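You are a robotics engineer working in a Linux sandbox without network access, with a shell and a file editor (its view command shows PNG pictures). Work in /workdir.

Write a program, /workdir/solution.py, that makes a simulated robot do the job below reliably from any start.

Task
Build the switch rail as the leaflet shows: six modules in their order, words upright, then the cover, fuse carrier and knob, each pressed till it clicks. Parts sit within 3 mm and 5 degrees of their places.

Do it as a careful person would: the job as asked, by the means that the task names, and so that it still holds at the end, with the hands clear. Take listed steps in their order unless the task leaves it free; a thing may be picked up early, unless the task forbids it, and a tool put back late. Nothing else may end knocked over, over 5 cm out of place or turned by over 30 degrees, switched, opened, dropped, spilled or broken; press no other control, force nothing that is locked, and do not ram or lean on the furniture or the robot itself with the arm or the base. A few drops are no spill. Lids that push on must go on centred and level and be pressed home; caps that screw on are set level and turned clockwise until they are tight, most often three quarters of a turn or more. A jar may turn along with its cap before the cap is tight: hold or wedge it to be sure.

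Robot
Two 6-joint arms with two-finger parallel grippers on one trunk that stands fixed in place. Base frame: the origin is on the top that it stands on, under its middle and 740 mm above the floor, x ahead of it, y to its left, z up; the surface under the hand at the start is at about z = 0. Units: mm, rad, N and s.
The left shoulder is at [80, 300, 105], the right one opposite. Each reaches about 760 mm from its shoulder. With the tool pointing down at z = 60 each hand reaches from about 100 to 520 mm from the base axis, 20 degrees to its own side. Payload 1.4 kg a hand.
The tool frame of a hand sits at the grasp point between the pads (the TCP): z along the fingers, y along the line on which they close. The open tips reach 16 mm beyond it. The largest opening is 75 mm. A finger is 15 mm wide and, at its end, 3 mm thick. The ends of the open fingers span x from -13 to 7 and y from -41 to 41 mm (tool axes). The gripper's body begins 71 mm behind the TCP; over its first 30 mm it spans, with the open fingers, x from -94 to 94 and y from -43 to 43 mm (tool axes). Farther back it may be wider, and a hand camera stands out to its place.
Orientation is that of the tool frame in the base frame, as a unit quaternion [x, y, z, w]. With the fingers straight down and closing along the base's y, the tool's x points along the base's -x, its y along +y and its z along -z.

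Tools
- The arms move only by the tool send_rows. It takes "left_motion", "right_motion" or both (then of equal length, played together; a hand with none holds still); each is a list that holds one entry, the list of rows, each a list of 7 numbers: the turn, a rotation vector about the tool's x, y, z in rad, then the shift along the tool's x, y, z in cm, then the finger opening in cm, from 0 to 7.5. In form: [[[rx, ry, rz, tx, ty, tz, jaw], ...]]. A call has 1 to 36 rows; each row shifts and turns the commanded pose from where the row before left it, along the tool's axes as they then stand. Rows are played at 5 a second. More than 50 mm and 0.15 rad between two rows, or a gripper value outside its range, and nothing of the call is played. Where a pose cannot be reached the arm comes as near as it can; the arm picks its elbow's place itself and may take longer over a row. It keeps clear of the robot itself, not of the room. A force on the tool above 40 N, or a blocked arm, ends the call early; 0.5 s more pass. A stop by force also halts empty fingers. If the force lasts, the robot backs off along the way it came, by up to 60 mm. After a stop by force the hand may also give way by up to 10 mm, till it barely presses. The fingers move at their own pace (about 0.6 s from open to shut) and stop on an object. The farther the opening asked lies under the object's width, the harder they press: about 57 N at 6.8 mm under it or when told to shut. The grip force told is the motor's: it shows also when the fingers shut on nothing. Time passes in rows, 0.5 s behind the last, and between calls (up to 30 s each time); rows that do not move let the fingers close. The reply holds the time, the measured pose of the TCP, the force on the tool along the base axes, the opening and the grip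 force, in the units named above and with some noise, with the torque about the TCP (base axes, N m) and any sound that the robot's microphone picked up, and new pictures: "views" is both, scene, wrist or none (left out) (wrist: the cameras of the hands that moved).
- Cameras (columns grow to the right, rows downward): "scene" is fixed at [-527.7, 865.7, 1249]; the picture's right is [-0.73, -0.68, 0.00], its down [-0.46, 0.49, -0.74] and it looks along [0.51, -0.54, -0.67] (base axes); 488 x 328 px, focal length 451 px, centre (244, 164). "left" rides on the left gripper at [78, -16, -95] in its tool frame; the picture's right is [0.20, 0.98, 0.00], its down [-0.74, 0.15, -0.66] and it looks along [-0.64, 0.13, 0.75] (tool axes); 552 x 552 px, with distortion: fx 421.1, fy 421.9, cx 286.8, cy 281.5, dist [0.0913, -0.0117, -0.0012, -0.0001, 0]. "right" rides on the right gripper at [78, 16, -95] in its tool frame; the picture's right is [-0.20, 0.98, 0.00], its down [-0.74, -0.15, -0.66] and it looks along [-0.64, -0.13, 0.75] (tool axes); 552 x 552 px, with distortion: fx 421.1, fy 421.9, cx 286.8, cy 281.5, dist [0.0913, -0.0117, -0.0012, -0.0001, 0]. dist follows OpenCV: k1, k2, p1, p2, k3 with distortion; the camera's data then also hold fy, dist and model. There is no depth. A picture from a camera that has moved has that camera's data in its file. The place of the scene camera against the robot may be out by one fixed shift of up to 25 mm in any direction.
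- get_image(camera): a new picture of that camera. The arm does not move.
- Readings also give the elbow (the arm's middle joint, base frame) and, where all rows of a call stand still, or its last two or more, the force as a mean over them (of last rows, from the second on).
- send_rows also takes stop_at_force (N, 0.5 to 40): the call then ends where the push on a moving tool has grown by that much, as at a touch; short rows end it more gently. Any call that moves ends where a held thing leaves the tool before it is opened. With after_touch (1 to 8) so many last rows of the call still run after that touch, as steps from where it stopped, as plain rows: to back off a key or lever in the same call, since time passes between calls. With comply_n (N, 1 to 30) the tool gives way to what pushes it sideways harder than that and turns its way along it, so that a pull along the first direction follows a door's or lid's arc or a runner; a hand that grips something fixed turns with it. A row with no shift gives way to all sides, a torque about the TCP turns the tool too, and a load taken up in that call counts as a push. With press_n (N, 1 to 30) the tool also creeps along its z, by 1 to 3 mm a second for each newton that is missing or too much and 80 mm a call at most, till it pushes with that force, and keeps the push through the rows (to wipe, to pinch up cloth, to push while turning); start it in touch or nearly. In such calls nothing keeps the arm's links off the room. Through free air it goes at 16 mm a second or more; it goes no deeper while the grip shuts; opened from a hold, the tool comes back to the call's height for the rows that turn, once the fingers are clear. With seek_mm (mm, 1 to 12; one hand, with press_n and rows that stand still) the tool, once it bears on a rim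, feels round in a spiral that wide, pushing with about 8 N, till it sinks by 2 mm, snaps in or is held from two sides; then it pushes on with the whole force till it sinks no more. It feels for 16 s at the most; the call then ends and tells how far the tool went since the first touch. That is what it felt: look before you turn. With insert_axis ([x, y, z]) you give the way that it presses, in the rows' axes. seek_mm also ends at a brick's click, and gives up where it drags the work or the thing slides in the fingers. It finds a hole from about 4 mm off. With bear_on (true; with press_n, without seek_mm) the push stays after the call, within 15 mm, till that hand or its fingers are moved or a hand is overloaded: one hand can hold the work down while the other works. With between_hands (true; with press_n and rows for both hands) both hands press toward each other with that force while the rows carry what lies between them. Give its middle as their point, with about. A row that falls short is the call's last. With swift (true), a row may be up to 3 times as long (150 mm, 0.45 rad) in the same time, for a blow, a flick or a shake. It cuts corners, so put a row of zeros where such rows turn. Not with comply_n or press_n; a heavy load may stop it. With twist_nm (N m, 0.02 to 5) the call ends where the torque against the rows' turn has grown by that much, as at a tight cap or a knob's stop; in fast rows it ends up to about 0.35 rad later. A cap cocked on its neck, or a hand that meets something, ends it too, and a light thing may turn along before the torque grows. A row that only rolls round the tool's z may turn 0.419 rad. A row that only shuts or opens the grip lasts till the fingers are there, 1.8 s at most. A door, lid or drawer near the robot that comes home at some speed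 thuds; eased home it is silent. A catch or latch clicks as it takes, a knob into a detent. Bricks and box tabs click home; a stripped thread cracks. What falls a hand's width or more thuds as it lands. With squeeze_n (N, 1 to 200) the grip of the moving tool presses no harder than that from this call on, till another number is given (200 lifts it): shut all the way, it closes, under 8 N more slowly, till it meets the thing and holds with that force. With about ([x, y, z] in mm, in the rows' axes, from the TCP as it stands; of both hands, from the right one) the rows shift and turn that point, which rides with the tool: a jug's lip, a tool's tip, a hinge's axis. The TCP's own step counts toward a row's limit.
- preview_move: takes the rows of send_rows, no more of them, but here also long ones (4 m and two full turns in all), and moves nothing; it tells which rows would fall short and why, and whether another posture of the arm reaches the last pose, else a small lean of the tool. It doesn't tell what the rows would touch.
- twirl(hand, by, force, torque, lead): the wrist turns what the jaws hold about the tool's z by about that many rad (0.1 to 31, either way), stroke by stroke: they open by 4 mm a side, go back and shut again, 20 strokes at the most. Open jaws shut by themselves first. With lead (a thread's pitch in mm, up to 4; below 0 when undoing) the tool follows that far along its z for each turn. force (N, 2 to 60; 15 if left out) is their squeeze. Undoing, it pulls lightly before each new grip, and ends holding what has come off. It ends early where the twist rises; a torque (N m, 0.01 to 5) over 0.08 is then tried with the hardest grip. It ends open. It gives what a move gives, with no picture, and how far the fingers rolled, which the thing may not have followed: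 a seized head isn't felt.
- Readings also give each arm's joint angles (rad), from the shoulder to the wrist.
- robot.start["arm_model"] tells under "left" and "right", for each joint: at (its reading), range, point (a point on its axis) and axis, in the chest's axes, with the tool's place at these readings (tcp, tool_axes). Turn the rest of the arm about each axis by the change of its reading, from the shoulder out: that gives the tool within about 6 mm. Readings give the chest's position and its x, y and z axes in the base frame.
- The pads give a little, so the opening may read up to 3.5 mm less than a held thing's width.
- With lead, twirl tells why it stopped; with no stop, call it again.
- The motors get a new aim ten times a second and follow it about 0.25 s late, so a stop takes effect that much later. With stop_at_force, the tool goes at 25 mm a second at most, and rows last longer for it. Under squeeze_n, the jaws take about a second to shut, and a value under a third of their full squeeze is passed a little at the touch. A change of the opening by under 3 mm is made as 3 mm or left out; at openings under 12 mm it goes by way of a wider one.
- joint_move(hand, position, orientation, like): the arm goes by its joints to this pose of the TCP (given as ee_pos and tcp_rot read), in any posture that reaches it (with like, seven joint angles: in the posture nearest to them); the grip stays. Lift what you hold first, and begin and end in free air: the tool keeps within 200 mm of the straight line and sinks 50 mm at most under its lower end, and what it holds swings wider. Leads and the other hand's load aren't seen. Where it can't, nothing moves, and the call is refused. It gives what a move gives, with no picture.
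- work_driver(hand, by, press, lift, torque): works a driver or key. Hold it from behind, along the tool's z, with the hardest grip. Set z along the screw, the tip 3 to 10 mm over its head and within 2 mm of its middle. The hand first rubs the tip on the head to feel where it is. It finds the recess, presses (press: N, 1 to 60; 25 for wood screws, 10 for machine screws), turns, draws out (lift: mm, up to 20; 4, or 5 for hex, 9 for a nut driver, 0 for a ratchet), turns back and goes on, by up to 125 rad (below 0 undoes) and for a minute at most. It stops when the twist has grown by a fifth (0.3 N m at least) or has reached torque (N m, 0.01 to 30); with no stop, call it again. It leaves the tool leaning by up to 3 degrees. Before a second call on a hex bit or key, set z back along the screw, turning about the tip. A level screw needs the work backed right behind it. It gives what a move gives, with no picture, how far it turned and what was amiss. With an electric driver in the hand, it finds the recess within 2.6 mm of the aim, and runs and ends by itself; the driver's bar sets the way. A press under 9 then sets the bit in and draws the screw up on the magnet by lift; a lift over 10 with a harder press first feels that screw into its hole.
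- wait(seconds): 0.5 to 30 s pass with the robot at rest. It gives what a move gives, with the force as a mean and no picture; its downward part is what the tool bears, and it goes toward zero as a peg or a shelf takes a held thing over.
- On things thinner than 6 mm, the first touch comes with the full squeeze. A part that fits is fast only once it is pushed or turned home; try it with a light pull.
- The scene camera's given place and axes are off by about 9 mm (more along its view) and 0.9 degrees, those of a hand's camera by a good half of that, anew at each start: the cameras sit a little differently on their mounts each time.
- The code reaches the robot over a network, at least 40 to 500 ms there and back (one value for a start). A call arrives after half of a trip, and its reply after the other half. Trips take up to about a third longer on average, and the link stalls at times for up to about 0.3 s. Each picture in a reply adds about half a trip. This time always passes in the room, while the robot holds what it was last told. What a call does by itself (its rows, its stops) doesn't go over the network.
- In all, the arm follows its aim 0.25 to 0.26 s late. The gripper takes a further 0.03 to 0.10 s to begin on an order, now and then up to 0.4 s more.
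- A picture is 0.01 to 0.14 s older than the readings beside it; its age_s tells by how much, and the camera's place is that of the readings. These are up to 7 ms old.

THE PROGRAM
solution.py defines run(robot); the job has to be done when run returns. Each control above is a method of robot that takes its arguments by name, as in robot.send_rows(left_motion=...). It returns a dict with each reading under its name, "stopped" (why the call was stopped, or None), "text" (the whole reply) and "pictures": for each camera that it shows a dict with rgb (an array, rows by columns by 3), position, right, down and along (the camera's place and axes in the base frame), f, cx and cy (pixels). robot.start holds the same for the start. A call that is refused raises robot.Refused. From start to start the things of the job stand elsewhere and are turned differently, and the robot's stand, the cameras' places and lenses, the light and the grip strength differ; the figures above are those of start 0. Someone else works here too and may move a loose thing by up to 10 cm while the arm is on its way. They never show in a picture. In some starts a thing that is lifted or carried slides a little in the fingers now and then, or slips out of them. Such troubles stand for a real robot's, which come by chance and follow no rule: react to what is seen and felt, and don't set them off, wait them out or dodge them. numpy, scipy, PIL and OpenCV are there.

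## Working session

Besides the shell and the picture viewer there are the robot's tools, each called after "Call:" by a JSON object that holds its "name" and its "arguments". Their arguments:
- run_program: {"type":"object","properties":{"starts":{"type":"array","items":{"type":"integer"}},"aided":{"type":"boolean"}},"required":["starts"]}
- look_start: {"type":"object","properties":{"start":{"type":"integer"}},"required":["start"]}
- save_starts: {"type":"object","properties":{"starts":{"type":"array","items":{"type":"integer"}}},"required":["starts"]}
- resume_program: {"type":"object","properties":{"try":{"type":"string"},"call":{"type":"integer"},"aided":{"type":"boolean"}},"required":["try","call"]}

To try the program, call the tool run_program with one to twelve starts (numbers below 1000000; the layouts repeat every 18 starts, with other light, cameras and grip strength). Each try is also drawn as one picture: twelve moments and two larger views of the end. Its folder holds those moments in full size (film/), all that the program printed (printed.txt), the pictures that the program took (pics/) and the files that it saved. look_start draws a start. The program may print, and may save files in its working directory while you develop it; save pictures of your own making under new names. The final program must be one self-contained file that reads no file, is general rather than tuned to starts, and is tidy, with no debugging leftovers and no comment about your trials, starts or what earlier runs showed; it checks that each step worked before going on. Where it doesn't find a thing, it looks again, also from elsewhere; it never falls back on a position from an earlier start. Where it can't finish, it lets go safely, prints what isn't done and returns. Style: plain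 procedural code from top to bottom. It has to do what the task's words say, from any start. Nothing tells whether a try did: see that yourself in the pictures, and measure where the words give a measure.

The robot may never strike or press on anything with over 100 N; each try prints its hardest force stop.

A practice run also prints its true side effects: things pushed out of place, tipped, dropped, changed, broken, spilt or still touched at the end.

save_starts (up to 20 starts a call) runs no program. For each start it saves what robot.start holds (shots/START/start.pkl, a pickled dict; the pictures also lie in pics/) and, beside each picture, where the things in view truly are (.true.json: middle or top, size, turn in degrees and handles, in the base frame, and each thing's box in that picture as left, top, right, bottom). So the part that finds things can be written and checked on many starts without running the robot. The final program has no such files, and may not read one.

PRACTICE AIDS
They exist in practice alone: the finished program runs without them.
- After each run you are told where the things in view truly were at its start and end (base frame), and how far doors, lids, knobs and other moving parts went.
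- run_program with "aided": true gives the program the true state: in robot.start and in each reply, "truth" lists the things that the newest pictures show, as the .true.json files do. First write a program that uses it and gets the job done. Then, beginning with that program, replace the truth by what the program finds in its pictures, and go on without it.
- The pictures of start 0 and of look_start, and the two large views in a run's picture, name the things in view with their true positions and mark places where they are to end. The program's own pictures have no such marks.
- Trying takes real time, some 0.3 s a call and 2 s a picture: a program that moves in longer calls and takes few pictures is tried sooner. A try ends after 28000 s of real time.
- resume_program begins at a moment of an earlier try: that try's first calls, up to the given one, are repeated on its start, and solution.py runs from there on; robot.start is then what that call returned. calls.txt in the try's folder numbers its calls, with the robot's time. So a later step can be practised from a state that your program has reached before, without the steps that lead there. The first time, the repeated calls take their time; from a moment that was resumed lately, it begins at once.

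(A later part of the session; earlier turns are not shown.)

```bash
cd /workdir; cat dev/src/1_shapes.py dev/src/2_arms.py
```

```text
"""Builds the appliance switch rail: six modules, the cover, the fuse carrier and the knob.

The hand cameras are calibrated on the fingers and the arms on the rail. Every part is found by
fitting its shape to the pictures, regrasped on the mat until it can be taken from above the right
way round, steered into its seat by sight and pressed till it clicks. Units: mm, rad and N.
"""
import cv2
import numpy as np
from scipy.spatial import cKDTree
from scipy.spatial.transform import Rotation

DEG = np.pi / 180
HANDS = ("left", "right")
OTHER = {"left": "right", "right": "left"}
DOWN = np.diag([-1.0, 1.0, -1.0])
TIP = 16


class Setback(Exception):
    """A step did not work out; the caller looks again and plans anew."""


class Lost(Setback):
    """A part is not where it was thought to be."""


# ---------------------------------------------------------------- poses

def spin(axis, angle):
    """Rotation matrices about the x (0), y (1) or z (2) axis."""
    angle = np.asarray(angle, float)
    i, j = (axis + 1) % 3, (axis + 2) % 3
    R = np.zeros(angle.shape + (3, 3))
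    R[..., axis, axis] = 1
    R[..., i, i] = R[..., j, j] = np.cos(angle)
    R[..., j, i], R[..., i, j] = np.sin(angle), -np.sin(angle)
    return R


def turn(vector):
    return Rotation.from_rotvec(vector).as_matrix()


def rotvec(R):
    return Rotation.from_matrix(R).as_rotvec()


def frame(R=np.eye(3), p=(0, 0, 0)):
    R, p = np.asarray(R), np.asarray(p)
    M = np.zeros(np.broadcast_shapes(R.shape[:-2], p.shape[:-1]) + (4, 4))
    M[..., :3, :3], M[..., :3, 3], M[..., 3, 3] = R, p, 1
    return M


def shift(x=0, y=0, z=0):
    return frame(p=(x, y, z))


def inv(M):
    return np.linalg.inv(M)


def apply(M, points):
    """The points (n, 3) as moved by one pose or by each of many."""
    points = np.asarray(points, float)
    if points.ndim == 1:
        return M[..., :3, :3] @ points + M[..., :3, 3]
    return points @ np.swapaxes(M[..., :3, :3], -1, -2) + M[..., None, :3, 3]


def nudge(M, step, pivot):
    """M shifted by step[:3] and turned by step[3:] about the pivot."""
    R = turn(step[3:])
    return frame(R, pivot - R @ pivot + step[:3]) @ M


def offset(A, B, at=(0, 0, 0)):
    """The shift (of their own point `at`) and the turn that take pose A to pose B."""
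    return np.r_[apply(B, at) - apply(A, at), rotvec(B[:3, :3] @ A[:3, :3].T)]


def size(vector):
    return float(np.linalg.norm(vector))


# ---------------------------------------------------------------- shapes

(MAT, BLACK, WHITE, GREY, RED, BLUE, GREEN, YELLOW, WOOD, CARD, ORANGE, SLATE, PAPER, METAL,
 MIRROR) = range(15)

# Mean and spread of log brightness, greenness and warmth, each against the mat's.
PAINTS = np.array([
    [[-0.15, 0.000, 0.00], [0.45, 0.022, 0.045]],
    [[-1.10, -0.100, -0.01], [0.45, 0.050, 0.075]],
    [[0.25, -0.107, 0.035], [0.40, 0.026, 0.055]],
    [[-0.15, -0.112, -0.02], [0.35, 0.026, 0.055]],
    [[-0.60, -0.480, 0.95], [0.45, 0.140, 0.300]],
    [[-0.45, -0.170, -0.80], [0.45, 0.060, 0.260]],
    [[-0.40, 0.450, -0.18], [0.45, 0.170, 0.130]],
    [[-0.35, 0.390, 1.40], [0.45, 0.140, 0.330]],
    [[-0.20, -0.047, 0.50], [0.45, 0.030, 0.100]],
    [[-0.25, -0.110, 0.68], [0.45, 0.040, 0.170]],
    [[-0.20, -0.200, 1.35], [0.45, 0.090, 0.300]],
    [[-0.30, -0.120, -0.04], [0.35, 0.026, 0.055]],
    [[0.15, -0.105, 0.08], [0.40, 0.028, 0.070]],
    [[0.10, -0.112, 0.00], [0.85, 0.030, 0.060]],
    [[-0.30, -0.035, -0.01], [0.65, 0.055, 0.065]]], np.float32)


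def solid(low, high, paint, side=None):
    """The convex piece between two matching flat outlines."""
    low, high = np.array(low, float), np.array(high, float)
    corners = np.vstack([low, high])
    cap = np.cross(low[1] - low[0], low[2] - low[1])
    normals = np.vstack([np.cross(np.roll(low, -1, 0) - low, high - low), cap, cap])
    anchors = np.vstack([low, high[0], low[0]])
    outward = np.sign(((anchors - corners.mean(0)) * normals).sum(1))
    normals *= (outward / np.linalg.norm(normals, axis=1))[:, None]
    return dict(corners=corners, normals=normals, offsets=(normals * anchors).sum(1),
                starts=np.vstack([low, high, low]),
                ends=np.vstack([np.roll(low, -1, 0), np.roll(high, -1, 0), high]),
                paints=np.array([paint if side is None else side] * len(low) + [paint] * 2))


def box(sx, sy, z0, z1, paint, side=None, x=0, y=0, taper=0):
    signs = np.array([[-1, -1, 0], [1, -1, 0], [1, 1, 0], [-1, 1, 0]])
    outline = signs * [sx / 2, sy / 2, 0]
    return solid(outline - taper * signs + [x, y, z0], outline + [x, y, z1], paint, side)


def drum(d0, d1, z0, z1, paint, side=None, sides=20):
    ring = spin(2, np.arange(sides) * 2 * np.pi / sides)[:, :, 0] / 2
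    return solid(ring * d0 + [0, 0, z0], ring * d1 + [0, 0, z1], paint, side)


def pierced(sx, sy, hx, hy, places, z0, z1, paint, side=None):
    """A slab with a row of hx by hy holes."""
    bounds = np.r_[-sx / 2, np.add.outer(places, [-hx / 2, hx / 2]).ravel(), sx / 2].reshape(-1, 2)
    return ([box(sx, (sy - hy) / 2, z0, z1, paint, side, y=s * (sy + hy) / 4) for s in (-1, 1)]
            + [box(b - a, hy, z0, z1, paint, side, x=(a + b) / 2) for a, b in bounds])


def moved(pieces, M):
    out = []
    for piece in pieces:
        normals = piece["normals"] @ M[:3, :3].T
        out.append(dict(piece, normals=normals, offsets=piece["offsets"] + normals @ M[:3, 3],
                        **{key: apply(M, piece[key]) for key in ("corners", "starts", "ends")}))
    return out


def corners_of(pieces):
    return np.vstack([piece["corners"] for piece in pieces])


def middle_of(pieces):
    corners = corners_of(pieces)
    return (corners.min(0) + corners.max(0)) / 2


def module(paint, *top):
    """A module: x across it, y towards the top of its word, z up from its foot."""
    return [box(22, 40, 0, 2.5, BLACK, taper=1.2), box(22, 40, 2.5, 22, BLACK), box(28, 46, 22, 24, paint), *top]


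def fingers(opening):
    """Both fingers in the tool frame, from their sections (z, x from, x to, inside, outside)."""
    sections = [(14, -5, 6, 0, 2.75), (-1.5, -19.2, 5.9, 0.15, 5.65), (-12.8, -29.6, 5.9, 0.9, 7.65),
                (-52.2, -65, 5.9, 3.3, 24.5), (-69.5, -94, 5.9, 3.3, 25)]
    out = []
    for s in (-1, 1):
        rings = [[[x, s * (opening / 2 + y), z] for x, y in ((a, i), (b, i), (b, o), (a, o))]
                 for z, a, b, i, o in sections]
        out += [solid(low, high, BLACK) for low, high in zip(rings, rings[1:])]
    return out


BAYS = (np.arange(6) - 2.5) * 31
RAIL_TOP = 42
ROCKERS = {"red oven module": RED, "blue fridge module": BLUE,
           "green washer module": GREEN, "yellow hood module": YELLOW}
FUSE, DIMMER = "white fuse module", "grey dimmer module"
COVER, CARRIER, KNOB = "cover", "fuse carrier", "knob"
MODULES = [FUSE, *ROCKERS, DIMMER]
PARTS = [*MODULES, COVER, CARRIER, KNOB]

SHAPES = {
    FUSE: module(WHITE, *pierced(23, 31.5, 10.2, 24.7, [0], 24, 33, WHITE)),
    **{name: module(WHITE, box(23, 31.5, 24, 33, WHITE), box(18.7, 25.3, 33, 39, paint))
       for name, paint in ROCKERS.items()},
    DIMMER: module(GREY, box(23, 31.5, 24, 33, GREY), drum(6, 6, 33, 46, METAL, sides=8)),
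    COVER: pierced(218, 58, 26, 33.8, BAYS, 0, 8, METAL, MIRROR),
    CARRIER: [box(9.6, 24, 0, 9, BLACK), box(16, 27, 9, 19, BLACK)],
    KNOB: [drum(28, 28, 0, 16.5, METAL, MIRROR), drum(28, 25, 16.5, 18, METAL)],
    "rail": [*pierced(211.7, 51.9, 22.5, 40.5, BAYS, 12, RAIL_TOP, SLATE, BLACK),
             box(207, 47, 12, RAIL_TOP - 23, BLACK), box(283, 80, 0.5, 12, WOOD),
             *[box(10.8, 47.8, RAIL_TOP, RAIL_TOP + 2, SLATE, BLACK, x=x) for x in (-99.7, 99.7)],
             *[box(119.7, 12.6, 12, 22, WOOD, y=y) for y in (-32.7, 32.7)],
             *moved([drum(15, 20, 0, 22, ORANGE, sides=10)], frame(spin(1, 90 * DEG), (-128, 0, 27.5)))],
    "carton": [box(130, 360, 0, 60, CARD)],
    "leaflet": [solid([[-210, 0, 0], [210, 0, 0], [210, 195, 0], [-210, 195, 0]],
                      [[-210, 130, 265], [210, 130, 265], [210, 135, 265], [-210, 135, 265]], PAPER)],
}

# Where each part belongs in the rail's frame, whose x runs from the orange gland to the far end.
SEATS = {**{name: shift(x, 0, RAIL_TOP - 22) for name, x in zip(MODULES, BAYS)},
         COVER: shift(0, 0, RAIL_TOP + 2), CARRIER: shift(BAYS[0], 0, RAIL_TOP + 2),
         KNOB: shift(BAYS[5], 0, RAIL_TOP + 12)}


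def rests_of(name):
    """The poses in which a part can lie on the mat, upright first."""
    if name in MODULES:
        tilts = [(1, 0), (1, -82.3), (1, 82.3), (0, 82.3), (0, -82.3), (1, 133 if name == DIMMER else 180)]
    elif name == CARRIER:
        tilts = [(1, 0), (1, 90), (1, -90), (1, 70.5), (1, -70.5), (0, 90), (0, -90), (1, 180)]
    else:
        tilts = [(1, 0), (1, 180)] + [(1, 90)] * (name == KNOB)
    out = []
    for axis, angle in tilts:
        M = frame(spin(axis, angle * DEG))
        x, y, _ = apply(M, middle_of(SHAPES[name]))
        out.append(shift(-x, -y, -apply(M, corners_of(SHAPES[name]))[:, 2].min()) @ M)
    return np.array(out)


RESTS = {name: rests_of(name) for name in PARTS}
MIDDLES = {name: middle_of(pieces) for name, pieces in SHAPES.items()}


# ---------------------------------------------------------------- arms

HOME = np.array([0, 0, np.pi / 2, np.pi / 2, np.pi / 2, 0])
PARKED = np.array([-0.8, -0.2, 1.85, 1.25, np.pi / 2, 0])
JOINT_AXES = (2, 1, 1, 1, 0, 2)


def read_pose(reply, hand):
    return frame(Rotation.from_quat(reply[hand + "_tcp_rot"]).as_matrix(), reply[hand + "_ee_pos"])


def given_camera(picture):
    axes = np.c_[picture["right"], picture["down"], picture["along"]]
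    return frame(Rotation.from_matrix(axes).as_matrix(), picture["position"])


def read_arm(start, hand):
    """The arm's geometry at the HOME angles, with room for its calibration."""
    model, joints = start["arm_model"][hand], [0, 1, 3, 4, 5, 6]
    chest = np.array(start["chest position"])
    points, axes = np.array(model["point"])[joints] + chest, np.array(model["axis"])[joints]
    M = np.eye(4)
    for i, angle in enumerate(HOME - np.array(model["at"])[joints]):
        step = nudge(np.eye(4), np.r_[0, 0, 0, axes[i] * angle], points[i])
        points[i], axes[i], M = apply(M, points[i]), M[:3, :3] @ axes[i], M @ step
    mount = inv(read_pose(start, hand)) @ given_camera(start["pictures"][hand])
    return dict(points=points, signs=np.round(axes.sum(1)), limits=np.array(model["range"])[joints],
                tool=frame(DOWN, apply(M, np.array(model["tcp"]) + chest)), given_mount=mount,
                mount=mount, errors=np.zeros(12), jaw=75.0, mat=None, load=None)


def chain(arm, q):
    """The tool's pose and each joint's point and axis at the joint angles q."""
    M, points, axes = frame(p=np.zeros(q.shape[:-1] + (3,))), [], []
    for i, (point, axis, sign) in enumerate(zip(arm["points"], JOINT_AXES, arm["signs"])):
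        points.append(apply(M, point))
        axes.append(M[..., :3, axis] * sign)
        R = spin(axis, sign * (q[..., i] - HOME[i]))
        M = M @ frame(R, point - R @ point)
    return M @ arm["tool"], np.stack(points, -2), np.stack(axes, -2)


def solve(arm, G):
    """The joint angles for tool poses G, and how far from full stretch the arm is."""
    p = arm["points"]
    wrist = np.array([p[5, 0], p[0, 1], p[4, 2]])
    R = G[..., :3, :3] @ DOWN
    W = G[..., :3, 3] + R @ (wrist - arm["tool"][:3, 3]) - [p[0, 0], p[0, 1], 0]
    yaw = np.arctan2(W[..., 1], W[..., 0])
    R = spin(2, -yaw) @ R
    pitch, roll = np.arctan2(R[..., 0, 2], R[..., 2, 2]), np.arctan2(R[..., 1, 0], R[..., 1, 1])
    lean = -np.arcsin(np.clip(R[..., 1, 2], -1, 1))
    base, upper, fore, hand = (v[2] + 1j * v[0] for v in (p[1], p[2] - p[1], p[3] - p[2], wrist - p[3]))
    span = W[..., 2] + 1j * (np.hypot(W[..., 0], W[..., 1]) + p[0, 0]) - base - hand * np.exp(1j * pitch)
    bend = (abs(span) ** 2 - abs(upper) ** 2 - abs(fore) ** 2) / (2 * abs(upper) * abs(fore))
    elbow = np.arccos(np.clip(bend, -1, 1)) - np.angle(fore / upper)
    shoulder = np.angle(span / (upper + fore * np.exp(1j * elbow)))
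    angles = np.stack([yaw, shoulder, elbow, pitch - shoulder - elbow, lean, roll], -1)
    return HOME + arm["signs"] * angles, 2 * (1 - abs(bend))


def trim_of(arm):
    return frame(turn(arm["errors"][9:]), arm["errors"][6:9])


def true_tool(arm, q):
    """Where the tool really is when the motors read q."""
    return chain(arm, q + arm["errors"][:6])[0] @ trim_of(arm)


def reach(arm, G):
    """The motor angles that really put the tool at G, and their margin to the arm's limits."""
    q, slack = solve(arm, G @ inv(trim_of(arm)))
    q = q - arm["errors"][:6]
    return q, np.minimum(slack, np.minimum(q - arm["limits"][:, 0], arm["limits"][:, 1] - q).min(-1))


def angles_now(job, hand):
    return solve(job["arms"][hand], read_pose(job["reply"], hand))[0]


def tool_now(job, hand):
    return true_tool(job["arms"][hand], angles_now(job, hand))


def width_now(job, hand):
    return job["reply"][hand + "_grip_width"]


# ---------------------------------------------------------------- clearance

def hand_balls(opening):
    """Balls (x, y, z, radius) that cover the gripper, its camera and the wrist."""
    balls = []
    for z in (TIP, 11, 6, 0, -6, -12, -22, -32, -42, -52, -62):
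        back = np.interp(-z, [-TIP, 13, 52, 70], [-6, -30, -65, -94])
        thick = np.interp(-z, [-TIP, 13, 52], [3, 7.7, 24.5])
        balls += [(x, s * (opening / 2 + y), z, 0.07 * (TIP - z)) for s in (-1, 1)
                  for x in (6, (6 + back) / 2, back) for y in ([thick] if z < 0 else [0, thick])]
    balls += [(x, y, -84, 22) for x in (-80, -50, -20, 8) for y in (-52, -18, 18, 52)]
    balls += [(86, y, -109, 26) for y in (-16, 16)]
    return np.array(balls + [(45, 0, -118, 24), (-55, 0, -125, 50), (-44, 0, -195, 85)])


def block(M, pieces):
    """The box round some pieces, as (pose, half sizes, rounding)."""
    corners = corners_of(pieces)
    return M @ frame(p=middle_of(pieces)), np.ptp(corners, axis=0) / 2, 0


def rod(a, b, radius):
    a, b = np.array(a, float), np.array(b, float)
    R = Rotation.align_vectors([b - a], [[0, 0, 1]])[0].as_matrix()
    return frame(R, (a + b) / 2), np.array([0, 0, size(b - a) / 2]), radius


def fixed_blocks(job):
    """The robot's mast and feet, the rail with what it holds, the cartons and the leaflet."""
    blocks = [rod((0, 0, -50), (0, 0, 400), 54)]
    for arm in job["arms"].values():
        x, y, _ = arm["points"][0]
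        blocks += [rod((x, y, -50), (x + 20, y, 115), 50), (shift(x, y), np.array([40, 102, 8]), 0)]
    if job["rail"] is not None:
        rail = SHAPES["rail"]
        groups = [rail[:9], rail[10:11], rail[13:15], rail[15:]]
        blocks += [block(job["rail"], pieces) for pieces in groups]
        blocks += [block(job["rail"] @ SEATS[name], SHAPES[name]) for name in job["seated"]]
    for kind, M in job["furniture"]:
        if kind == "leaflet":
            slope = frame(spin(0, -np.arctan2(130, 265)))
            blocks.append((M @ slope @ shift(0, 60, 130), np.array([213, 60, 170]), 0))
        else:
            blocks.append(block(M, SHAPES[kind]))
    return blocks


def part_blocks(job, but=None):
    return [block(M, SHAPES[name]) for name, M in job["loose"].items() if name != but]


def arm_blocks(job, hand, q=None):
    """An arm as an obstacle to the other one, as it stands or at the motor angles q."""
    tool, joints, _ = chain(job["arms"][hand], angles_now(job, hand) if q is None else q)
    return [rod(joints[1], joints[2], 50), rod(joints[2], joints[3], 50), rod(joints[3], joints[5], 70),
            (tool @ shift(0, 0, -60), np.array([105, 65, 75]), 0)]


def gaps(points, blocks):
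    """The distance of each point from the nearest block, up to 150 mm."""
    flat = points.reshape(-1, 3).astype(np.float32)
    out = np.full(len(flat), 150, np.float32)
    for M, half, rounding in blocks:
        local = np.abs((flat - M[:3, 3].astype(np.float32)) @ M[:3, :3].astype(np.float32))
        x, y, z = (local[:, i] - np.float32(half[i]) for i in range(3))
        outside = np.sqrt(np.maximum(x, 0) ** 2 + np.maximum(y, 0) ** 2 + np.maximum(z, 0) ** 2)
        out = np.minimum(out, outside + np.minimum(np.maximum(np.maximum(x, y), z), 0) - rounding)
    return out.reshape(points.shape[:-1])


def clearance(G, balls, blocks, floor=0):
    """For each tool pose, the smallest gap between the balls and the blocks or the mat."""
    points = apply(G, balls[:, :3])
    above = np.where(balls[:, 3] < 1.5, 150, points[..., 2] - floor)
    return (np.minimum(gaps(points, blocks), above) - balls[:, 3]).min(-1)


def own_gap(arm, q, G):
    """The gap between the gripper and its own upper arm."""
    joints = chain(arm, q)[1]
    a, d = joints[..., 1:2, :], joints[..., 2:3, :] - joints[..., 1:2, :]
    points = apply(G, [(86, 0, -109), (0, 55, -84), (0, -55, -84), (-80, 55, -84), (-80, -55, -84)]) - a
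    along = np.clip((points * d).sum(-1, keepdims=True) / (d * d).sum(-1, keepdims=True), 0, 1)
    return np.linalg.norm(points - along * d, axis=-1).min(-1) - 80


# ---------------------------------------------------------------- moves

def send(job, hand, rows, **options):
    """Plays rows, keeps the readings and notes clicks."""
    for first in range(0, len(rows), 36):
        part = [[float(v) for v in row] for row in rows[first:first + 36]]
        job["reply"] = job["robot"].send_rows(**{hand + "_motion": [part]}, **options)
        job["clicks"] += any(word in job["reply"].get("heard", "") for word in ("snap", "click"))
        if job["reply"].get("heard") or job["reply"]["stopped"]: print("    t%.0f" % job["reply"]["t"], job["reply"].get("heard"), (job["reply"]["stopped"] or "")[:110], job["reply"][hand + "_wrist_force"])  #DBG
        if job["reply"]["stopped"]:
            break
    return job["reply"]


def still(job, hand, count):
    return [[0, 0, 0, 0, 0, 0, job["arms"][hand]["jaw"] / 10]] * count


def rows_through(job, hand, path, pace):
    """Rows from where the motors stand through the motor angles in path, pace mm at most each."""
    poses = chain(job["arms"][hand], np.array([angles_now(job, hand), *path]))[0]
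    rows = []
    for A, B in zip(poses, poses[1:]):
        twist, step = rotvec(A[:3, :3].T @ B[:3, :3]), B[:3, 3] - A[:3, 3]
        count = int(max(size(twist) / 0.14, size(step) / pace)) + 1
        for i in range(count):
            R = A[:3, :3] @ turn(twist * i / count)
            rows.append([*twist / count, *R.T @ step / count / 10, job["arms"][hand]["jaw"] / 10])
    return rows


def glide(job, hand, goal, pace=12, **options):
    """Moves the tool straight to a nearby pose; tells whether it got there without a stop."""
    arm = job["arms"][hand]
    q = np.clip(reach(arm, goal)[0], *arm["limits"].T)
    return not send(job, hand, rows_through(job, hand, [q], pace) + still(job, hand, 1), **options)["stopped"]


def set_jaw(job, hand, opening, **options):
    job["arms"][hand]["jaw"] = float(np.clip(opening, 0, 75))
    send(job, hand, still(job, hand, 3), **options)
    return width_now(job, hand)


def moving_balls(job, hand):
    """The gripper's balls, with those of the part that it holds."""
    arm = job["arms"][hand]
    balls, load = hand_balls(max(width_now(job, hand), arm["jaw"])), arm["load"]
    if load is not None:
        points = apply(load["pose"], edge_samples(SHAPES[load["name"]], 25)[0])
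        balls = np.vstack([balls, np.c_[points, np.full(len(points), 2.0)]])
    return balls


def route(job, hand, goal):
    """Motor angles along a clear way to the goal: the lowest arc, else by way of a posture nearer in."""
    arm = job["arms"][hand]
    blocks = fixed_blocks(job) + part_blocks(job) + arm_blocks(job, OTHER[hand])
    balls = np.vstack([moving_balls(job, hand), [(0, 0, 15, 4)]])
    ends = [tool_now(job, hand), goal]
    first, last = angles_now(job, hand), reach(arm, goal)[0]
    within = lambda q: np.clip(q, arm["limits"][:, 0] + 0.02, arm["limits"][:, 1] - 0.02)
    raised = lambda z: [within(reach(arm, shift(z=max(0, z - G[2, 3])) @ G)[0]) for G in ends]
    choices = [[]] + [raised(z) for z in (60, 90, 120, 150, 180)]
    for z in (130, 180):
        a, b = raised(z)
        for share in (0.5, 0.2, 0.8):
            via = a + share * (b - a)
            choices += [[a, np.r_[via[0], shoulder, elbow, 1.25, np.pi / 2, via[5]], b]
                        for shoulder, elbow in ((0.0, 1.6), (-0.35, 1.85))]
    best, best_score = None, -np.inf
    for vias in choices:
        keys, path = [first, *vias, last], [first]
        for a, b in zip(keys, keys[1:]):
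            count = int(np.abs((b - a) * [1, 1, 1, 0.6, 0.6, 0.5]).max() / 0.03) + 1
            path += [a + (b - a) * (i + 1) / count for i in range(count)]
        path = np.array(path)
        poses = true_tool(arm, path)
        room = np.minimum(clearance(poses, balls, blocks, job["floor"]), own_gap(arm, path, poses))
        from_ends = [np.abs(path - end).max(1) * 60 + gap - 1 for end, gap in ((first, room[0]), (last, room[-1]))]
        score = (room - np.minimum(np.minimum(*from_ends), 12)).min()
        if score > best_score:
            best, best_score = path, score
        if score >= 0:
            break
    if best_score < -7:
        raise Setback("no clear way for the %s hand" % hand)
    return [*best[2:-1:2], last]


def travel(job, hand, goal):
    """Moves the tool to the goal round everything that is known to be in the way."""
    rows = rows_through(job, hand, route(job, hand, goal), 40)
    stopped = send(job, hand, rows + still(job, hand, 1))["stopped"]
    miss = offset(tool_now(job, hand), goal)
    if stopped or size(miss[:3]) > 15 or size(miss[3:]) > 0.1:
        raise Setback("the %s hand did not get there (%s)" % (hand, stopped or "it fell short"))


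def park(job, hand):
    """Folds an arm away on its own side."""
    if np.abs(angles_now(job, hand) - PARKED).max() > 0.1:
        travel(job, hand, true_tool(job["arms"][hand], PARKED))
```

```bash
cd /workdir; cat dev/src/3_vision.py
```

```text
# ---------------------------------------------------------------- pictures

def project(K, points):
    return points[..., :2] / points[..., 2:] * [K[0, 0], K[1, 1]] + K[:2, 2]


def rays(K, pixels):
    flat = (pixels - K[:2, 2]) / [K[0, 0], K[1, 1]]
    return np.concatenate([flat, np.ones(flat.shape[:-1] + (1,))], -1)


def sample(image, pixels):
    """The image at any pixel positions (rows, columns, 2); zero outside it."""
    pixels = np.clip(pixels, -1e4, 1e4).astype(np.float32)
    return cv2.remap(image, pixels[..., 0], pixels[..., 1], cv2.INTER_LINEAR)


def disc(radius):
    return cv2.getStructuringElement(cv2.MORPH_ELLIPSE, (2 * int(radius) + 1,) * 2)


def cast(pieces, origins, directions):
    """The depth, paint and normal of what each ray hits first (MAT where it hits nothing)."""
    count = len(directions)
    depth, paint, normal = np.full(count, np.inf), np.zeros(count, int), np.zeros((count, 3))
    origins, directions = np.atleast_2d(origins).T.astype(np.float32), directions.T.astype(np.float32)
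    for piece in pieces:
        normals = piece["normals"].astype(np.float32)
        slope = normals @ directions + np.float32(1e-12)
        t = (piece["offsets"].astype(np.float32)[:, None] - normals @ origins) / slope
        entries = np.where(slope < 0, t, -np.inf)
        entry = entries.max(0)
        hit = np.flatnonzero((entry < np.where(slope > 0, t, np.inf).min(0)) & (entry > 0) & (entry < depth))
        face = entries[:, hit].argmax(0)
        depth[hit], paint[hit], normal[hit] = entry[hit], piece["paints"][face], piece["normals"][face]
    return depth, paint, normal


def silhouette(view, pieces, M, grow=0):
    """The pixels that the pieces cover at the pose M in the camera's frame."""
    mask = np.zeros(view["rgb"].shape[:2], np.uint8)
    for piece in pieces:
        a, b = apply(M, piece["starts"]), apply(M, piece["ends"])
        cut = (a[:, 2] > 5) != (b[:, 2] > 5)
        crossings = a[cut] + (b - a)[cut] * (5 - a[cut, 2:]) / (b - a)[cut, 2:]
        points = np.vstack([a[a[:, 2] > 5], b[b[:, 2] > 5], crossings])
        if len(points) > 2:
            outline = cv2.convexHull(np.round(project(view["K"], points) * 8).astype(np.int32))
            cv2.fillConvexPoly(mask, outline, 1, shift=3)
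    return (cv2.dilate(mask, disc(grow)) if grow else mask) > 0


def paint_scores(arm, rgb, free):
    """How well each pixel (at half size) fits each paint: 0 for the best paint, down to -4."""
    logs = np.log(cv2.pyrDown(rgb.astype(np.float32)) + 8)
    colour = logs @ np.float32([[1 / 3, -0.5, 1], [1 / 3, 1, 0], [1 / 3, -0.5, -1]])
    pixels = colour[free[::2, ::2]]
    mat = pixels[(pixels[:, 1] > 0.06) & (pixels[:, 1] < 0.22) & (abs(pixels[:, 2] - 0.05) < 0.27)]
    if len(mat) > 3000 or arm["mat"] is None:
        arm["mat"] = np.median(mat if len(mat) else pixels, axis=0)
    colour = colour - arm["mat"]
    grain = np.clip(np.exp(-0.9 * (colour[..., :1] + 0.6)), 1, 2.5) ** np.float32([0, 1, 1])
    fits = np.array([-0.5 * (((colour - mean) / spread / grain) ** 2).sum(2) for mean, spread in PAINTS])
    return np.clip(fits - fits[:MIRROR].max(0), -4, 0).astype(np.float16)


def make_view(job, hand, picture):
    """A hand camera's picture, straightened, with what the fitting needs."""
    arm = job["arms"][hand]
    K = np.array([[picture["f"], 0, picture["cx"] - 0.5],
                  [0, picture.get("fy", picture["f"]), picture["cy"] - 0.5], [0, 0, 1]])
    straighten = lambda image: cv2.undistort(image, K, np.array(picture.get("dist", np.zeros(5)), float))
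    rgb = straighten(picture["rgb"])
    inside = cv2.erode(straighten(np.full(rgb.shape[:2], 255, np.uint8)), disc(4), borderValue=0) > 250
    roots = 16 * np.sqrt(cv2.GaussianBlur(rgb.astype(np.float32), (0, 0), 0.6) + 4)
    tones = roots @ np.float32([[1 / 3, -0.75, 0.8], [1 / 3, 1.5, 0], [1 / 3, -0.75, -0.8]])
    tones[..., 1:] = cv2.GaussianBlur(tones[..., 1:], (0, 0), 0.6)
    view = dict(hand=hand, K=K, rgb=rgb, tones=tones, inside=inside, opening=width_now(job, hand),
                q=solve(arm, given_camera(picture) @ inv(arm["given_mount"]))[0])
    gripper = fingers(view["opening"]) + [box(122, 160, -100, -62, BLACK, x=-39)]
    view["free"] = inside & ~silhouette(view, gripper, inv(arm["mount"]), 5)
    view["scores"] = paint_scores(arm, rgb, view["free"])
    return view


def look(job, hand):
    return make_view(job, hand, job["robot"].get_image(camera=hand)["pictures"][hand])


def camera_of(job, view):
    arm = job["arms"][view["hand"]]
    return true_tool(arm, view["q"]) @ arm["mount"]


def paint_gain(view, paint, free):
    """What each pixel gains from being taken for this paint rather than for the background."""
    scores = view["scores"]
    gain = scores[paint].astype(np.float32) - np.maximum(scores[MAT].astype(np.float32), -2)
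    return np.where(free[::2, ::2], gain, 0).astype(np.float32)


# ---------------------------------------------------------------- fitting shapes

def match(view, camera, pieces, poses, free, span, grain):
    """Slides each pose over the picture by up to span mm, in steps of grain mm, keeping its height.

    Returns (gain in square mm, pose) for each, the best first.
    """
    K, seen = view["K"], inv(camera) @ poses
    middles = apply(seen, middle_of(pieces))
    depth = middles[:, 2].mean()
    if depth < 40:
        return []
    stride, steps = grain * K[0, 0] / depth, int(span / grain)
    corners = apply(seen, corners_of(pieces)).reshape(-1, 3)
    pixels = project(K, np.c_[corners[:, :2], np.maximum(corners[:, 2], 20)])
    low = np.maximum(pixels.min(0), -steps * stride)
    counts = ((np.minimum(pixels.max(0), np.array(free.shape[::-1]) + steps * stride) - low) / stride + 2).astype(int)
    if counts.min() < 3:
        return []
    wide = low + stride * np.dstack(np.meshgrid(*[np.arange(-steps, n + steps) for n in counts]))
    beams = rays(K, wide[steps:steps + counts[1], steps:steps + counts[0]]).reshape(-1, 3)
    origins = np.repeat(inv(seen)[:, :3, 3], len(beams), axis=0)
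    drawn = cast(pieces, origins, (beams @ seen[:, :3, :3]).reshape(-1, 3))[1].reshape(-1, *counts[::-1])
    gains = {paint: sample(cv2.GaussianBlur(paint_gain(view, paint, free), (0, 0), stride / 6), wide / 2)
             for paint in np.unique(drawn) if paint != MAT}
    found = []
    for pose, middle, picture in zip(poses, middles, drawn):
        total = np.zeros((2 * steps + 1,) * 2, np.float32)
        for paint, gain in gains.items():
            total += cv2.matchTemplate(gain, (picture == paint).astype(np.float32), cv2.TM_CCORR)
        row, column = np.unravel_index(total.argmax(), total.shape)
        beam = camera[:3, :3] @ rays(K, project(K, middle) + (np.array([column, row]) - steps) * stride)
        old = apply(camera, middle)
        if beam[2] < -0.1:
            new = camera[:3, 3] + beam * (old[2] - camera[2, 3]) / beam[2]
            found.append((total.max() * grain ** 2, frame(p=new - old) @ pose))
    return sorted(found, key=lambda item: -item[0])


def edge_samples(pieces, spacing):
    """Points along all edges of the pieces, and the edges' directions there."""
    a, b = (np.vstack([piece[key] for piece in pieces]) for key in ("starts", "ends"))
    lengths = np.linalg.norm(b - a, axis=1)
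    counts = np.maximum(1, np.round(lengths / spacing)).astype(int)
    edge = np.repeat(np.arange(len(a)), counts)
    share = np.concatenate([(np.arange(n) + 0.5) / n for n in counts])
    return a[edge] + (b - a)[edge] * share[:, None], ((b - a) / lengths[:, None])[edge]


def visible_edges(view, pieces, M, points, directions, free, crowd, screens=()):
    """The edge points that show at the pose M: their numbers, pixels, normals and both paints.

    Creases within crowd pixels of a change of paint are left out, as they would be taken for it.
    """
    K, seen = view["K"], apply(M, points)
    index = np.flatnonzero(seen[:, 2] > 20)
    pixels = project(K, seen[index])
    shown = sample(free.astype(np.float32), pixels[None])[0] > 0.99 if len(index) else np.zeros(0, bool)
    index, pixels = index[shown], pixels[shown]
    along = project(K, seen[index] + 0.1 * directions[index] @ M[:3, :3].T) - pixels
    normals = np.c_[-along[:, 1], along[:, 0]] / (np.linalg.norm(along, axis=1)[:, None] + 1e-12)
    (d1, p1, n1), (d2, p2, n2) = (cast(pieces, inv(M)[:3, 3], rays(K, pixels + s * normals) @ M[:3, :3])
                                  for s in (-0.1, 0.1))
    near = np.minimum(d1, d2)
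    keep = abs(near - seen[index, 2]) < 0.6
    keep &= (p1 != p2) | (np.maximum(d1, d2) > near + 0.8) | ((n1 * n2).sum(1) < 0.8)
    keep &= cast(screens, np.zeros(3), rays(K, pixels))[0] > near - 1
    strong = keep & (p1 != p2)
    if strong.any():
        keep &= strong | (cKDTree(pixels[strong]).query(pixels)[0] > crowd)
    return index[keep], pixels[keep], normals[keep], p1[keep], p2[keep]


def find_edges(view, pixels, normals, before, after, span):
    """How far along its normal each edge lies in the picture, and how clear it is (0 to 1)."""
    steps = np.arange(-span - 1.5, span + 1.6, 0.5)
    line = pixels[:, None] + steps[:, None] * normals[:, None]
    profile = sum(sample(view["tones"], line + k * normals[:, None, ::-1] * [1, -1]) for k in (-1.5, 0, 1.5)) / 3
    slope, steps = profile[:, 3:] - profile[:, :-3], (steps[3:] + steps[:-3]) / 2
    strength = np.linalg.norm(slope, axis=2)
    expected = (PAINTS[after, 0] - PAINTS[before, 0]) / (PAINTS[after, 1] ** 2 + PAINTS[before, 1] ** 2)
    fitting = (slope * (expected * [1, 0.4, 0.8])[:, None]).sum(2) >= 0
    fitting |= (np.maximum(before, after) == MIRROR)[:, None]
    peak = (strength[:, 1:-1] >= strength[:, 2:]) & (strength[:, 1:-1] > strength[:, :-2]) & fitting[:, 1:-1]
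    merit = peak * np.sqrt(strength[:, 1:-1]) * np.exp(-0.5 * (steps[1:-1] / span) ** 2)
    row, best = np.arange(len(pixels)), merit.argmax(1) + 1
    a, b, c = strength[row, best - 1], strength[row, best], strength[row, best + 1]
    clear = np.clip((b - 3) / 8, 0, 1) * (merit.max(1) > 0)
    return np.where(clear > 0, steps[best] + 0.25 * (a - c) / np.minimum(a - 2 * b + c, -1e-6), span), clear


def fit_edges(sights, pose, pivot, slack, spans, spacing):
    """Refines a pose on the edges in some pictures; returns it and the share of edges that agree.

    Each sight is (view, camera, pieces, free pixels, pieces that may hide them). slack is how far
    the pose may be off, in mm and rad along the axes of the frame that it is given in.
    """
    samples = [edge_samples(sight[2], spacing) for sight in sights]
    prior, stiffness = pose, 1 / np.square(slack)
    for span in spans:
        found = []
        for (view, camera, pieces, free, screens), (points, directions) in zip(sights, samples):
            index, pixels, normals, before, after = visible_edges(
                view, pieces, inv(camera) @ pose, points, directions, free, span + 4, moved(screens, inv(camera)))
            if len(index) < 15:
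                return pose, 0.0
            away, clear = find_edges(view, pixels, normals, before, after, span)
            faint = (before == after) | ((np.maximum(before, after) == MIRROR) & (np.minimum(before, after) == MAT))
            found.append((view["K"], camera, points[index], normals, (pixels * normals).sum(1) + away, clear, faint))
        for _ in range(4):
            centre = apply(pose, pivot)
            H, g, agreeing, counted = np.diag(stiffness), stiffness * offset(pose, prior, pivot), 0, 0
            for K, camera, points, normals, target, clear, faint in found:
                placed = apply(pose, points)
                seen = apply(inv(camera), placed)
                miss = target - (project(K, seen) * normals).sum(1)
                pull = normals * [K[0, 0], K[1, 1]] / seen[:, 2:]
                pull = np.c_[pull, -(pull * seen[:, :2]).sum(1) / seen[:, 2]] @ camera[:3, :3].T
                J = np.c_[pull, np.cross(placed - centre, pull)]
                weight = clear / (1 + (4 * miss / span) ** 2) * 200 / max(len(miss), 100)
                H, g = H + J.T @ (J * weight[:, None]), g + J.T @ (weight * miss)
                worth = np.where(faint, 0.3, 1)
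                agreeing, counted = agreeing + (worth * (abs(miss) < 1.2) * (clear > 0.1)).sum(), counted + worth.sum()
            pose = nudge(pose, np.linalg.solve(H, g), centre)
    return pose, agreeing / counted


def paint_agreement(view, camera, pieces, pose, free):
    """The share of the shape that shows, and how well its paints fit there (0 to 1, the worst counting double)."""
    M = inv(camera) @ pose
    corners = apply(M, corners_of(pieces))
    if corners[:, 2].min() < 10:
        return 0.0, 0.0
    outline = project(view["K"], corners)
    pixels = np.dstack(np.meshgrid(*np.linspace(outline.min(0), outline.max(0), 60).T))
    paints = cast(pieces, inv(M)[:3, 3], rays(view["K"], pixels).reshape(-1, 3) @ M[:3, :3])[1].reshape(60, 60)
    shown = (paints != MAT) & (sample(free.astype(np.float32), pixels) > 0.5)
    if not shown.any():
        return 0.0, 0.0
    fits = [1 + sample(view["scores"][paint].astype(np.float32), pixels / 2)[shown & (paints == paint)] / 4
            for paint in np.unique(paints[shown])]
    worst = min(fit.mean() for fit in fits if len(fit) > 0.05 * shown.sum())
    return shown.sum() / (paints != MAT).sum(), (np.concatenate(fits).mean() + worst) / 2
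```

```bash
cd /workdir; cat dev/src/4_survey.py
```

```text
# ---------------------------------------------------------------- calibration

LOOSE = np.array([20, 20, 20, 0.15, 0.15, 0.15])
ON_MAT = np.array([30, 30, 0.6, 0.008, 0.008, 1])
ERROR_SPREAD = np.r_[np.array([1.5, 1.5, 1.5, 3, 2, 4]) * DEG, [0.8] * 3, [0.3 * DEG] * 3]
SIGHT_SPREAD = np.r_[0.8, 0.8, 0.8, 0.25 * DEG, 0.25 * DEG, 0.2 * DEG]


def calibrate_camera(job, hand):
    """Finds where the camera really sits from the fingers' outlines at three openings."""
    arm = job["arms"][hand]
    for _ in range(3):
        sights = []
        for opening in (75, 45, 15):
            set_jaw(job, hand, opening)
            view = look(job, hand)
            rack = silhouette(view, [box(122, 160, -100, -52, BLACK, x=-39)], inv(arm["given_mount"]))
            sights.append((view, np.eye(4), fingers(view["opening"])[:3] + fingers(view["opening"])[4:7],
                           view["inside"] & ~rack, ()))
        fits = [fit_edges(sights, shift(z=depth) @ inv(arm["given_mount"]), np.array([78, 0, -95]),
                          np.array([6, 6, 8, 0.006, 0.006, 0.006]), (30, 20, 14, 8, 5, 3, 2), 1.5)
                for depth in (0, -8, 8)]
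        pose, agreement = max(fits, key=lambda fit: fit[1])
        if agreement > 0.5:
            arm["mount"] = inv(pose)
            return
        glide(job, hand, shift(x=-70) @ tool_now(job, hand))
    raise Setback("the %s camera does not show the fingers clearly" % hand)


def error_effects(arm, q, point):
    """How each of the arm's errors shifts and turns a thing seen at the point."""
    tool, joints, axes = chain(arm, q + arm["errors"][:6])
    R = tool[:3, :3]
    return np.block([[np.cross(axes, point - joints).T, R, np.cross(R.T, point - tool[:3, 3]).T],
                     [axes.T, np.zeros((3, 3)), R]])


def calibrate_arms(job):
    """Fits both arms' errors and the rail's place to all sightings of the rail."""
    arms, top = job["arms"], np.array([0, 0, RAIL_TOP])
    stiffness = 1 / np.r_[ERROR_SPREAD, ERROR_SPREAD, 1e3, 1e3, 10] ** 2
    for round_ in range(5):
        H = np.diag(stiffness)
        g = -stiffness * np.r_[arms["left"]["errors"], arms["right"]["errors"], 0, 0, 0]
        for sighting in job["sightings"]:
            first = 12 * HANDS.index(sighting["hand"])
            miss = offset(camera_of(job, sighting) @ sighting["rail"], job["rail"], top) / SIGHT_SPREAD
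            J = np.zeros((6, 27))
            J[:, first:first + 12] = error_effects(arms[sighting["hand"]], sighting["q"], apply(job["rail"], top))
            J[[0, 1, 5], [24, 25, 26]] = -1
            J /= SIGHT_SPREAD[:, None]
            weight = 1 / (1 + (miss @ miss) / 20) if round_ else 1
            H, g = H + weight * J.T @ J, g + weight * J.T @ miss
        step = np.linalg.solve(H, g)
        for i, hand in enumerate(HANDS):
            arms[hand]["errors"] = arms[hand]["errors"] + step[12 * i:12 * i + 12]
        job["rail"] = nudge(job["rail"], np.r_[step[24:26], 0, 0, 0, step[26]], job["rail"][:3, 3])
    job["doubt"] = np.linalg.inv(H)


def rail_pieces(job):
    return SHAPES["rail"] + [piece for name in job["seated"] for piece in moved(SHAPES[name], SEATS[name])]


def see_rail(job, view, free=None):
    """The rail's pose as this picture shows it, or None."""
    camera, pieces, top = camera_of(job, view), rail_pieces(job), np.array([0, 0, RAIL_TOP])
    free = view["free"] if free is None else free
    if sum(sighting["hand"] == view["hand"] for sighting in job["sightings"]) >= 4:
        starts, slack, spans = [job["rail"]], np.r_[2, 2, 2, [0.01] * 3], (10, 6, 4, 3, 2)
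    else:
        turned = job["rail"] @ frame(spin(2, np.arange(-9, 10, 3) * DEG))
        starts = [pose for _, pose in match(view, camera, pieces, turned, free, 45, 3)[:3]]
        slack, spans = LOOSE, (16, 12, 8, 6, 4, 3, 2)
    fits = [fit_edges([(view, camera, pieces, free, ())], pose, top, slack, spans, 4) for pose in starts]
    pose, agreement = max(fits, key=lambda fit: fit[1], default=(None, 0))
    return pose if agreement > 0.62 else None


def note_rail(job, view):
    """Adds a picture that shows much of the rail to the calibration."""
    camera = camera_of(job, view)
    if paint_agreement(view, camera, SHAPES["rail"][:9], job["rail"], view["free"])[0] < 0.55:
        return False
    pose = see_rail(job, view)
    if pose is not None:
        job["sightings"].append(dict(hand=view["hand"], q=view["q"], rail=inv(camera) @ pose))
        calibrate_arms(job)
    return pose is not None


def viewpoints(job, hand, target, distances):
    """Safe poses from which the camera sees the target: poses, motor angles and view directions."""
    arm = job["arms"][hand]
    yaw, tilt, roll, distance = (a.ravel() for a in np.meshgrid(
        np.arange(0, 360, 15) * DEG, np.arange(-42, 29, 10) * DEG, np.array([-20, 0, 20]) * DEG, distances))
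    R = spin(2, yaw) @ DOWN @ spin(1, -tilt) @ spin(0, roll)
    beams = R @ (arm["mount"][:3, :3] @ [0, -0.25, 0.97])
    G = frame(R, target - beams * distance[:, None] - R @ arm["mount"][:3, 3])
    q, margin = reach(arm, G)
    G, q, beams = G[margin > 0.08], q[margin > 0.08], beams[margin > 0.08]
    balls = np.vstack([moving_balls(job, hand), [(0, 0, 15, 4)]])
    blocks = fixed_blocks(job) + part_blocks(job) + arm_blocks(job, OTHER[hand])
    safe = np.minimum(clearance(G, balls, blocks, job["floor"]), own_gap(arm, q, G)) > 15
    if not job["furniture"]:
        safe &= (apply(G, balls[:, :3])[..., 0] + balls[:, 3]).max(1) < job["front"]
    return G[safe], q[safe], beams[safe]


def look_at(job, hand, target, distances=(200, 240, 280), avoid=()):
    """A picture of the target from as steeply above as is handy, not along the directions in avoid."""
    park(job, OTHER[hand])
    G, q, beams = viewpoints(job, hand, np.asarray(target, float), distances)
    cost = 8 * (1 + beams[:, 2]) + 0.25 * np.abs(q - angles_now(job, hand)).sum(1) - G[:, 2, 3] / 150
    for direction in avoid:
        cost += 4 * (beams @ direction > 0.93)
    for i in np.argsort(cost)[:3]:
        try:
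            travel(job, hand, G[i])
            return look(job, hand)
        except Setback:
            continue
    return None


def study_rail(job, hand):
    """Looks at the rail from the postures that tell most about this arm's errors."""
    arm, first = job["arms"][hand], 12 * HANDS.index(hand)
    park(job, OTHER[hand])
    tried, good = [], 0
    for _ in range(12):
        top = apply(job["rail"], [0, 0, RAIL_TOP])
        G, q, beams = viewpoints(job, hand, top, (210, 260, 310, 360))
        doubt = job["doubt"][first:first + 12, first:first + 12]
        effects = [error_effects(arm, angles, top) / SIGHT_SPREAD[:, None] for angles in q]
        worth = np.array([np.linalg.slogdet(np.eye(6) + J @ doubt @ J.T)[1] for J in effects])
        worth -= 4 * abs(G[:, :3, 0] @ job["rail"][:3, 0]) ** 4 + 20 * np.maximum(0, beams[:, 2] + 0.7)
        for angles in tried:
            worth -= 5 * (np.abs(q - angles).max(1) < 0.35)
        tried.append(q[worth.argmax()])
        try:
            travel(job, hand, G[worth.argmax()])
        except Setback:
            continue
        good += note_rail(job, look(job, hand))
        if good == 4:
            return
    if sum(sighting["hand"] == hand for sighting in job["sightings"]) < 3:
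        raise Setback("the %s camera does not get a clear view of the rail" % hand)


# ---------------------------------------------------------------- finding things

def unexplained(job, view, but=None):
    """The free pixels that belong to nothing known, apart from the part `but`."""
    M, known = inv(camera_of(job, view)), []
    for arm in job["arms"].values():
        x, y, _ = arm["points"][0]
        known += [box(84, 208, 0, 12, BLACK, x=x, y=y), box(110, 90, 0, 170, BLACK, x=x + 10, y=y)]
    known += [drum(104, 104, 0, 300, BLACK, sides=10)]
    if job["rail"] is not None:
        known += moved(rail_pieces(job), job["rail"])
    for name, pose in [*job["furniture"], *job["loose"].items()]:
        known += moved(SHAPES[name], pose) if name != but else []
    return view["free"] & ~silhouette(view, known, M, 4)


def find_large(job, views, name, yaws, area=lambda x, y: True):
    """The pose on the mat at which a large flat thing best fits all pictures, and how well it does."""
    grain = 3.0
    xs, ys = np.meshgrid(np.arange(-60, 800, grain), np.arange(-800, 800, grain))
    sights = [(view, inv(camera_of(job, view)), unexplained(job, view, name)) for view in views]
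    half = int(np.linalg.norm(corners_of(SHAPES[name])[:, :2], axis=1).max() / grain) + 6
    cells = grain * np.dstack([*np.meshgrid(*[np.arange(-half, half + 1)] * 2), np.full((2 * half + 1,) * 2, 400 / grain)])
    depth, paints, _ = cast(SHAPES[name], cells.reshape(-1, 3), np.tile([0, 0, -1.0], (cells[..., 0].size, 1)))
    heights, paints = (400 - depth).reshape(cells.shape[:2]), paints.reshape(cells.shape[:2])
    low = (paints != MAT) & (heights < 65)
    rim = (cv2.dilate(low.astype(np.uint8), disc(4)) > 0) & (paints == MAT)
    levels = np.where(low, np.round(np.maximum(heights, 0) / 10) * 10, 0)
    layers = []
    for level, paint in set(zip(levels[low | rim], paints[low | rim])):
        total, count = 0, 0.01
        for view, M, free in sights:
            seen = apply(M, np.dstack([xs, ys, np.full(xs.shape, level)]))
            pixels = project(view["K"], np.dstack([seen[..., :2], np.maximum(seen[..., 2], 1)]))
            shown = sample(free.astype(np.float32), pixels)
            total = total + shown * (1 + sample(view["scores"][paint].astype(np.float32), pixels / 2) / 2)
            count = count + shown
        layers.append(((total / count).astype(np.float32), ((low | rim) & (levels == level) & (paints == paint))))
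    best = (-np.inf, None)
    for yaw in yaws:
        rotation, fit = cv2.getRotationMatrix2D((half, half), -yaw / DEG, 1), np.zeros(xs.shape, np.float32)
        for scores, stencil in layers:
            stencil = cv2.warpAffine(stencil.astype(np.float32), rotation, stencil.shape)
            fit += cv2.filter2D(scores, -1, stencil, borderType=cv2.BORDER_CONSTANT)
        fit = np.where(area(xs, ys), fit / (low | rim).sum(), -np.inf)
        i = np.unravel_index(fit.argmax(), fit.shape)
        if fit[i] > best[0]:
            best = (fit[i], frame(spin(2, yaw), (xs[i], ys[i], 0)))
    return best[1], best[0]


def lying_poses(name, x, y):
    """The part's poses on the mat at a place, without those that look like another."""
    rests = {KNOB: [0, 2], CARRIER: [0, 1, 3, 5, 7], COVER: [0]}.get(name, [0, 1, 3, 5])
    poses = []
    for rest in RESTS[name][rests]:
        level = abs(rest[2, 2]) > 0.99
        yaws = [0] if level and name == KNOB else np.arange(0, 180 if level else 360, 12)
        poses += [frame(spin(2, yaw * DEG), (x, y, 0)) @ rest for yaw in yaws]
    return np.array(poses)


def refine(job, view, name, pose, slack=ON_MAT):
    """Fits a part's edges; returns its pose, how sure that is (0 to 1) and the share of it that shows."""
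    camera = camera_of(job, view)
    screens = moved(rail_pieces(job), job["rail"])
    screens += [piece for other, M in job["loose"].items() if other != name for piece in moved(SHAPES[other], M)]
    far = size(apply(pose, MIDDLES[name]) - camera[:3, 3])
    spans = [max(2, round(span * 200 / far)) for span in (7, 5, 3, 2, 1.5)]
    if name == KNOB and abs(pose[2, 2]) > 0.9:
        slack = np.r_[slack[:5], 0.001]
    pose, edges = fit_edges([(view, camera, SHAPES[name], view["free"], screens)], pose, MIDDLES[name],
                            slack, spans, 4 if name == COVER else 1.5)
    shown, paints = paint_agreement(view, camera, SHAPES[name], pose, view["free"])
    return pose, edges * paints, shown


def identify(job, view, names, place, free, span):
    """The part among the names that best explains the picture near a place: name, pose, sureness, share shown."""
    camera, found = camera_of(job, view), []
    for name in names:
        matches = match(view, camera, SHAPES[name], lying_poses(name, *place[:2]), free, span, 2)
        found += [(gain, name, pose) for gain, pose in matches[:3]]
    found.sort(key=lambda item: -item[0])
    results = [(gain, name, *refine(job, view, name, pose))
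               for gain, name, pose in found[:5] if gain > max(150, 0.75 * found[0][0])]
    return max(results, key=lambda result: result[0] * result[3], default=(0, None, None, 0, 0))[1:]


def spot_parts(job, view):
    """Explains the patches in a picture that are not mat by small parts; notes those that are clear."""
    camera, K = camera_of(job, view), view["K"]
    free = unexplained(job, view)
    rows, columns = np.indices(free.shape)
    beams = rays(K, np.dstack([columns, rows])) @ camera[:3, :3].T
    depth = (15 - camera[2, 3]) / np.minimum(beams[..., 2], -0.01)
    places = camera[:3, 3] + beams * depth[..., None]
    near = (depth < 480) & (places[..., 0] > 20) & (places[..., 0] < 620) & (abs(places[..., 1]) < 640)
    odd = cv2.resize(view["scores"][MAT].astype(np.float32), free.shape[::-1]) < -2.5
    odd &= near
    for _ in range(12):
        missing = [name for name in PARTS if name not in (*job["loose"], *job["seated"], COVER)]
        patches = cv2.GaussianBlur((odd & free).astype(np.float32), (0, 0), 7 * K[0, 0] / camera[2, 3])
        seed = np.unravel_index(patches.argmax(), patches.shape)
        if patches[seed] < 0.4 or not missing:
            return
        around = np.linalg.norm(places - places[seed], axis=2) < 40
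        tints = {name: (view["scores"][paint][(around & free)[::2, ::2]] > -0.5).sum() for name, paint in ROCKERS.items()}
        names = [max(tints, key=tints.get), FUSE, DIMMER, CARRIER, KNOB]
        name, pose, sure, shown = identify(job, view, names, places[seed], free, 20)
        if name in missing and sure > 0.5 and shown > 0.85:
            job["loose"][name] = pose
        if name is not None and sure > 0.4:
            free &= ~silhouette(view, SHAPES[name], inv(camera) @ pose, 4)
        odd &= np.linalg.norm(places - places[seed], axis=2) > (12 if sure > 0.4 else 25)


def sweep(job, hand, jitter=0.0):
    """Pictures of this arm's half of the mat, one after the other."""
    side = np.sign(job["arms"][hand]["points"][0, 1])
    if job["arms"][hand]["jaw"] > 15:
        set_jaw(job, hand, 10)
    for x, y in ((430, 330), (430, 90), (280, 40), (130, 110), (260, 250), (200, 440)):
        target = np.array([x, side * y, 0]) + jitter * np.r_[job["dice"].uniform(-1, 1, 2), 0]
        view = look_at(job, hand, target, (240, 280, 320))
        if view is not None:
            yield view


def spot_cover(job, views):
    pose, fit = find_large(job, views, COVER, np.arange(0, 180, 3) * DEG)
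    if fit > 0.3:
        job["loose"][COVER] = pose


def survey(job):
    """Calibrates cameras and arms, and finds the rail, the things to keep clear of and the parts."""
    for hand in HANDS:
        calibrate_camera(job, hand)
    views = []
    for attempt in range(3):
        views += [view for hand in HANDS for view in sweep(job, hand, 30 * attempt)]
        rail, fit = find_large(job, views, "rail", np.arange(-130, -49, 4) * DEG)
        if fit > 0.15:
            break
    else:
        raise Setback("the rail is not in sight")
    job["rail"] = rail
    calibrate_arms(job)
    for view in views:
        note_rail(job, view)
    for hand in HANDS[::-1]:
        study_rail(job, hand)
    facing = np.arange(-110, -69, 2) * DEG
    for name, area in (("leaflet", lambda x, y: x > job["rail"][0, 3]),
                       ("carton", lambda x, y: y > 250), ("carton", lambda x, y: y < -250)):
        pose, fit = find_large(job, views, name, facing, area)
        if fit > 0.1:
            job["furniture"].append((name, pose))
    job["floor"] = 0
    spot_cover(job, views)
    for view in views:
        spot_parts(job, view)
```

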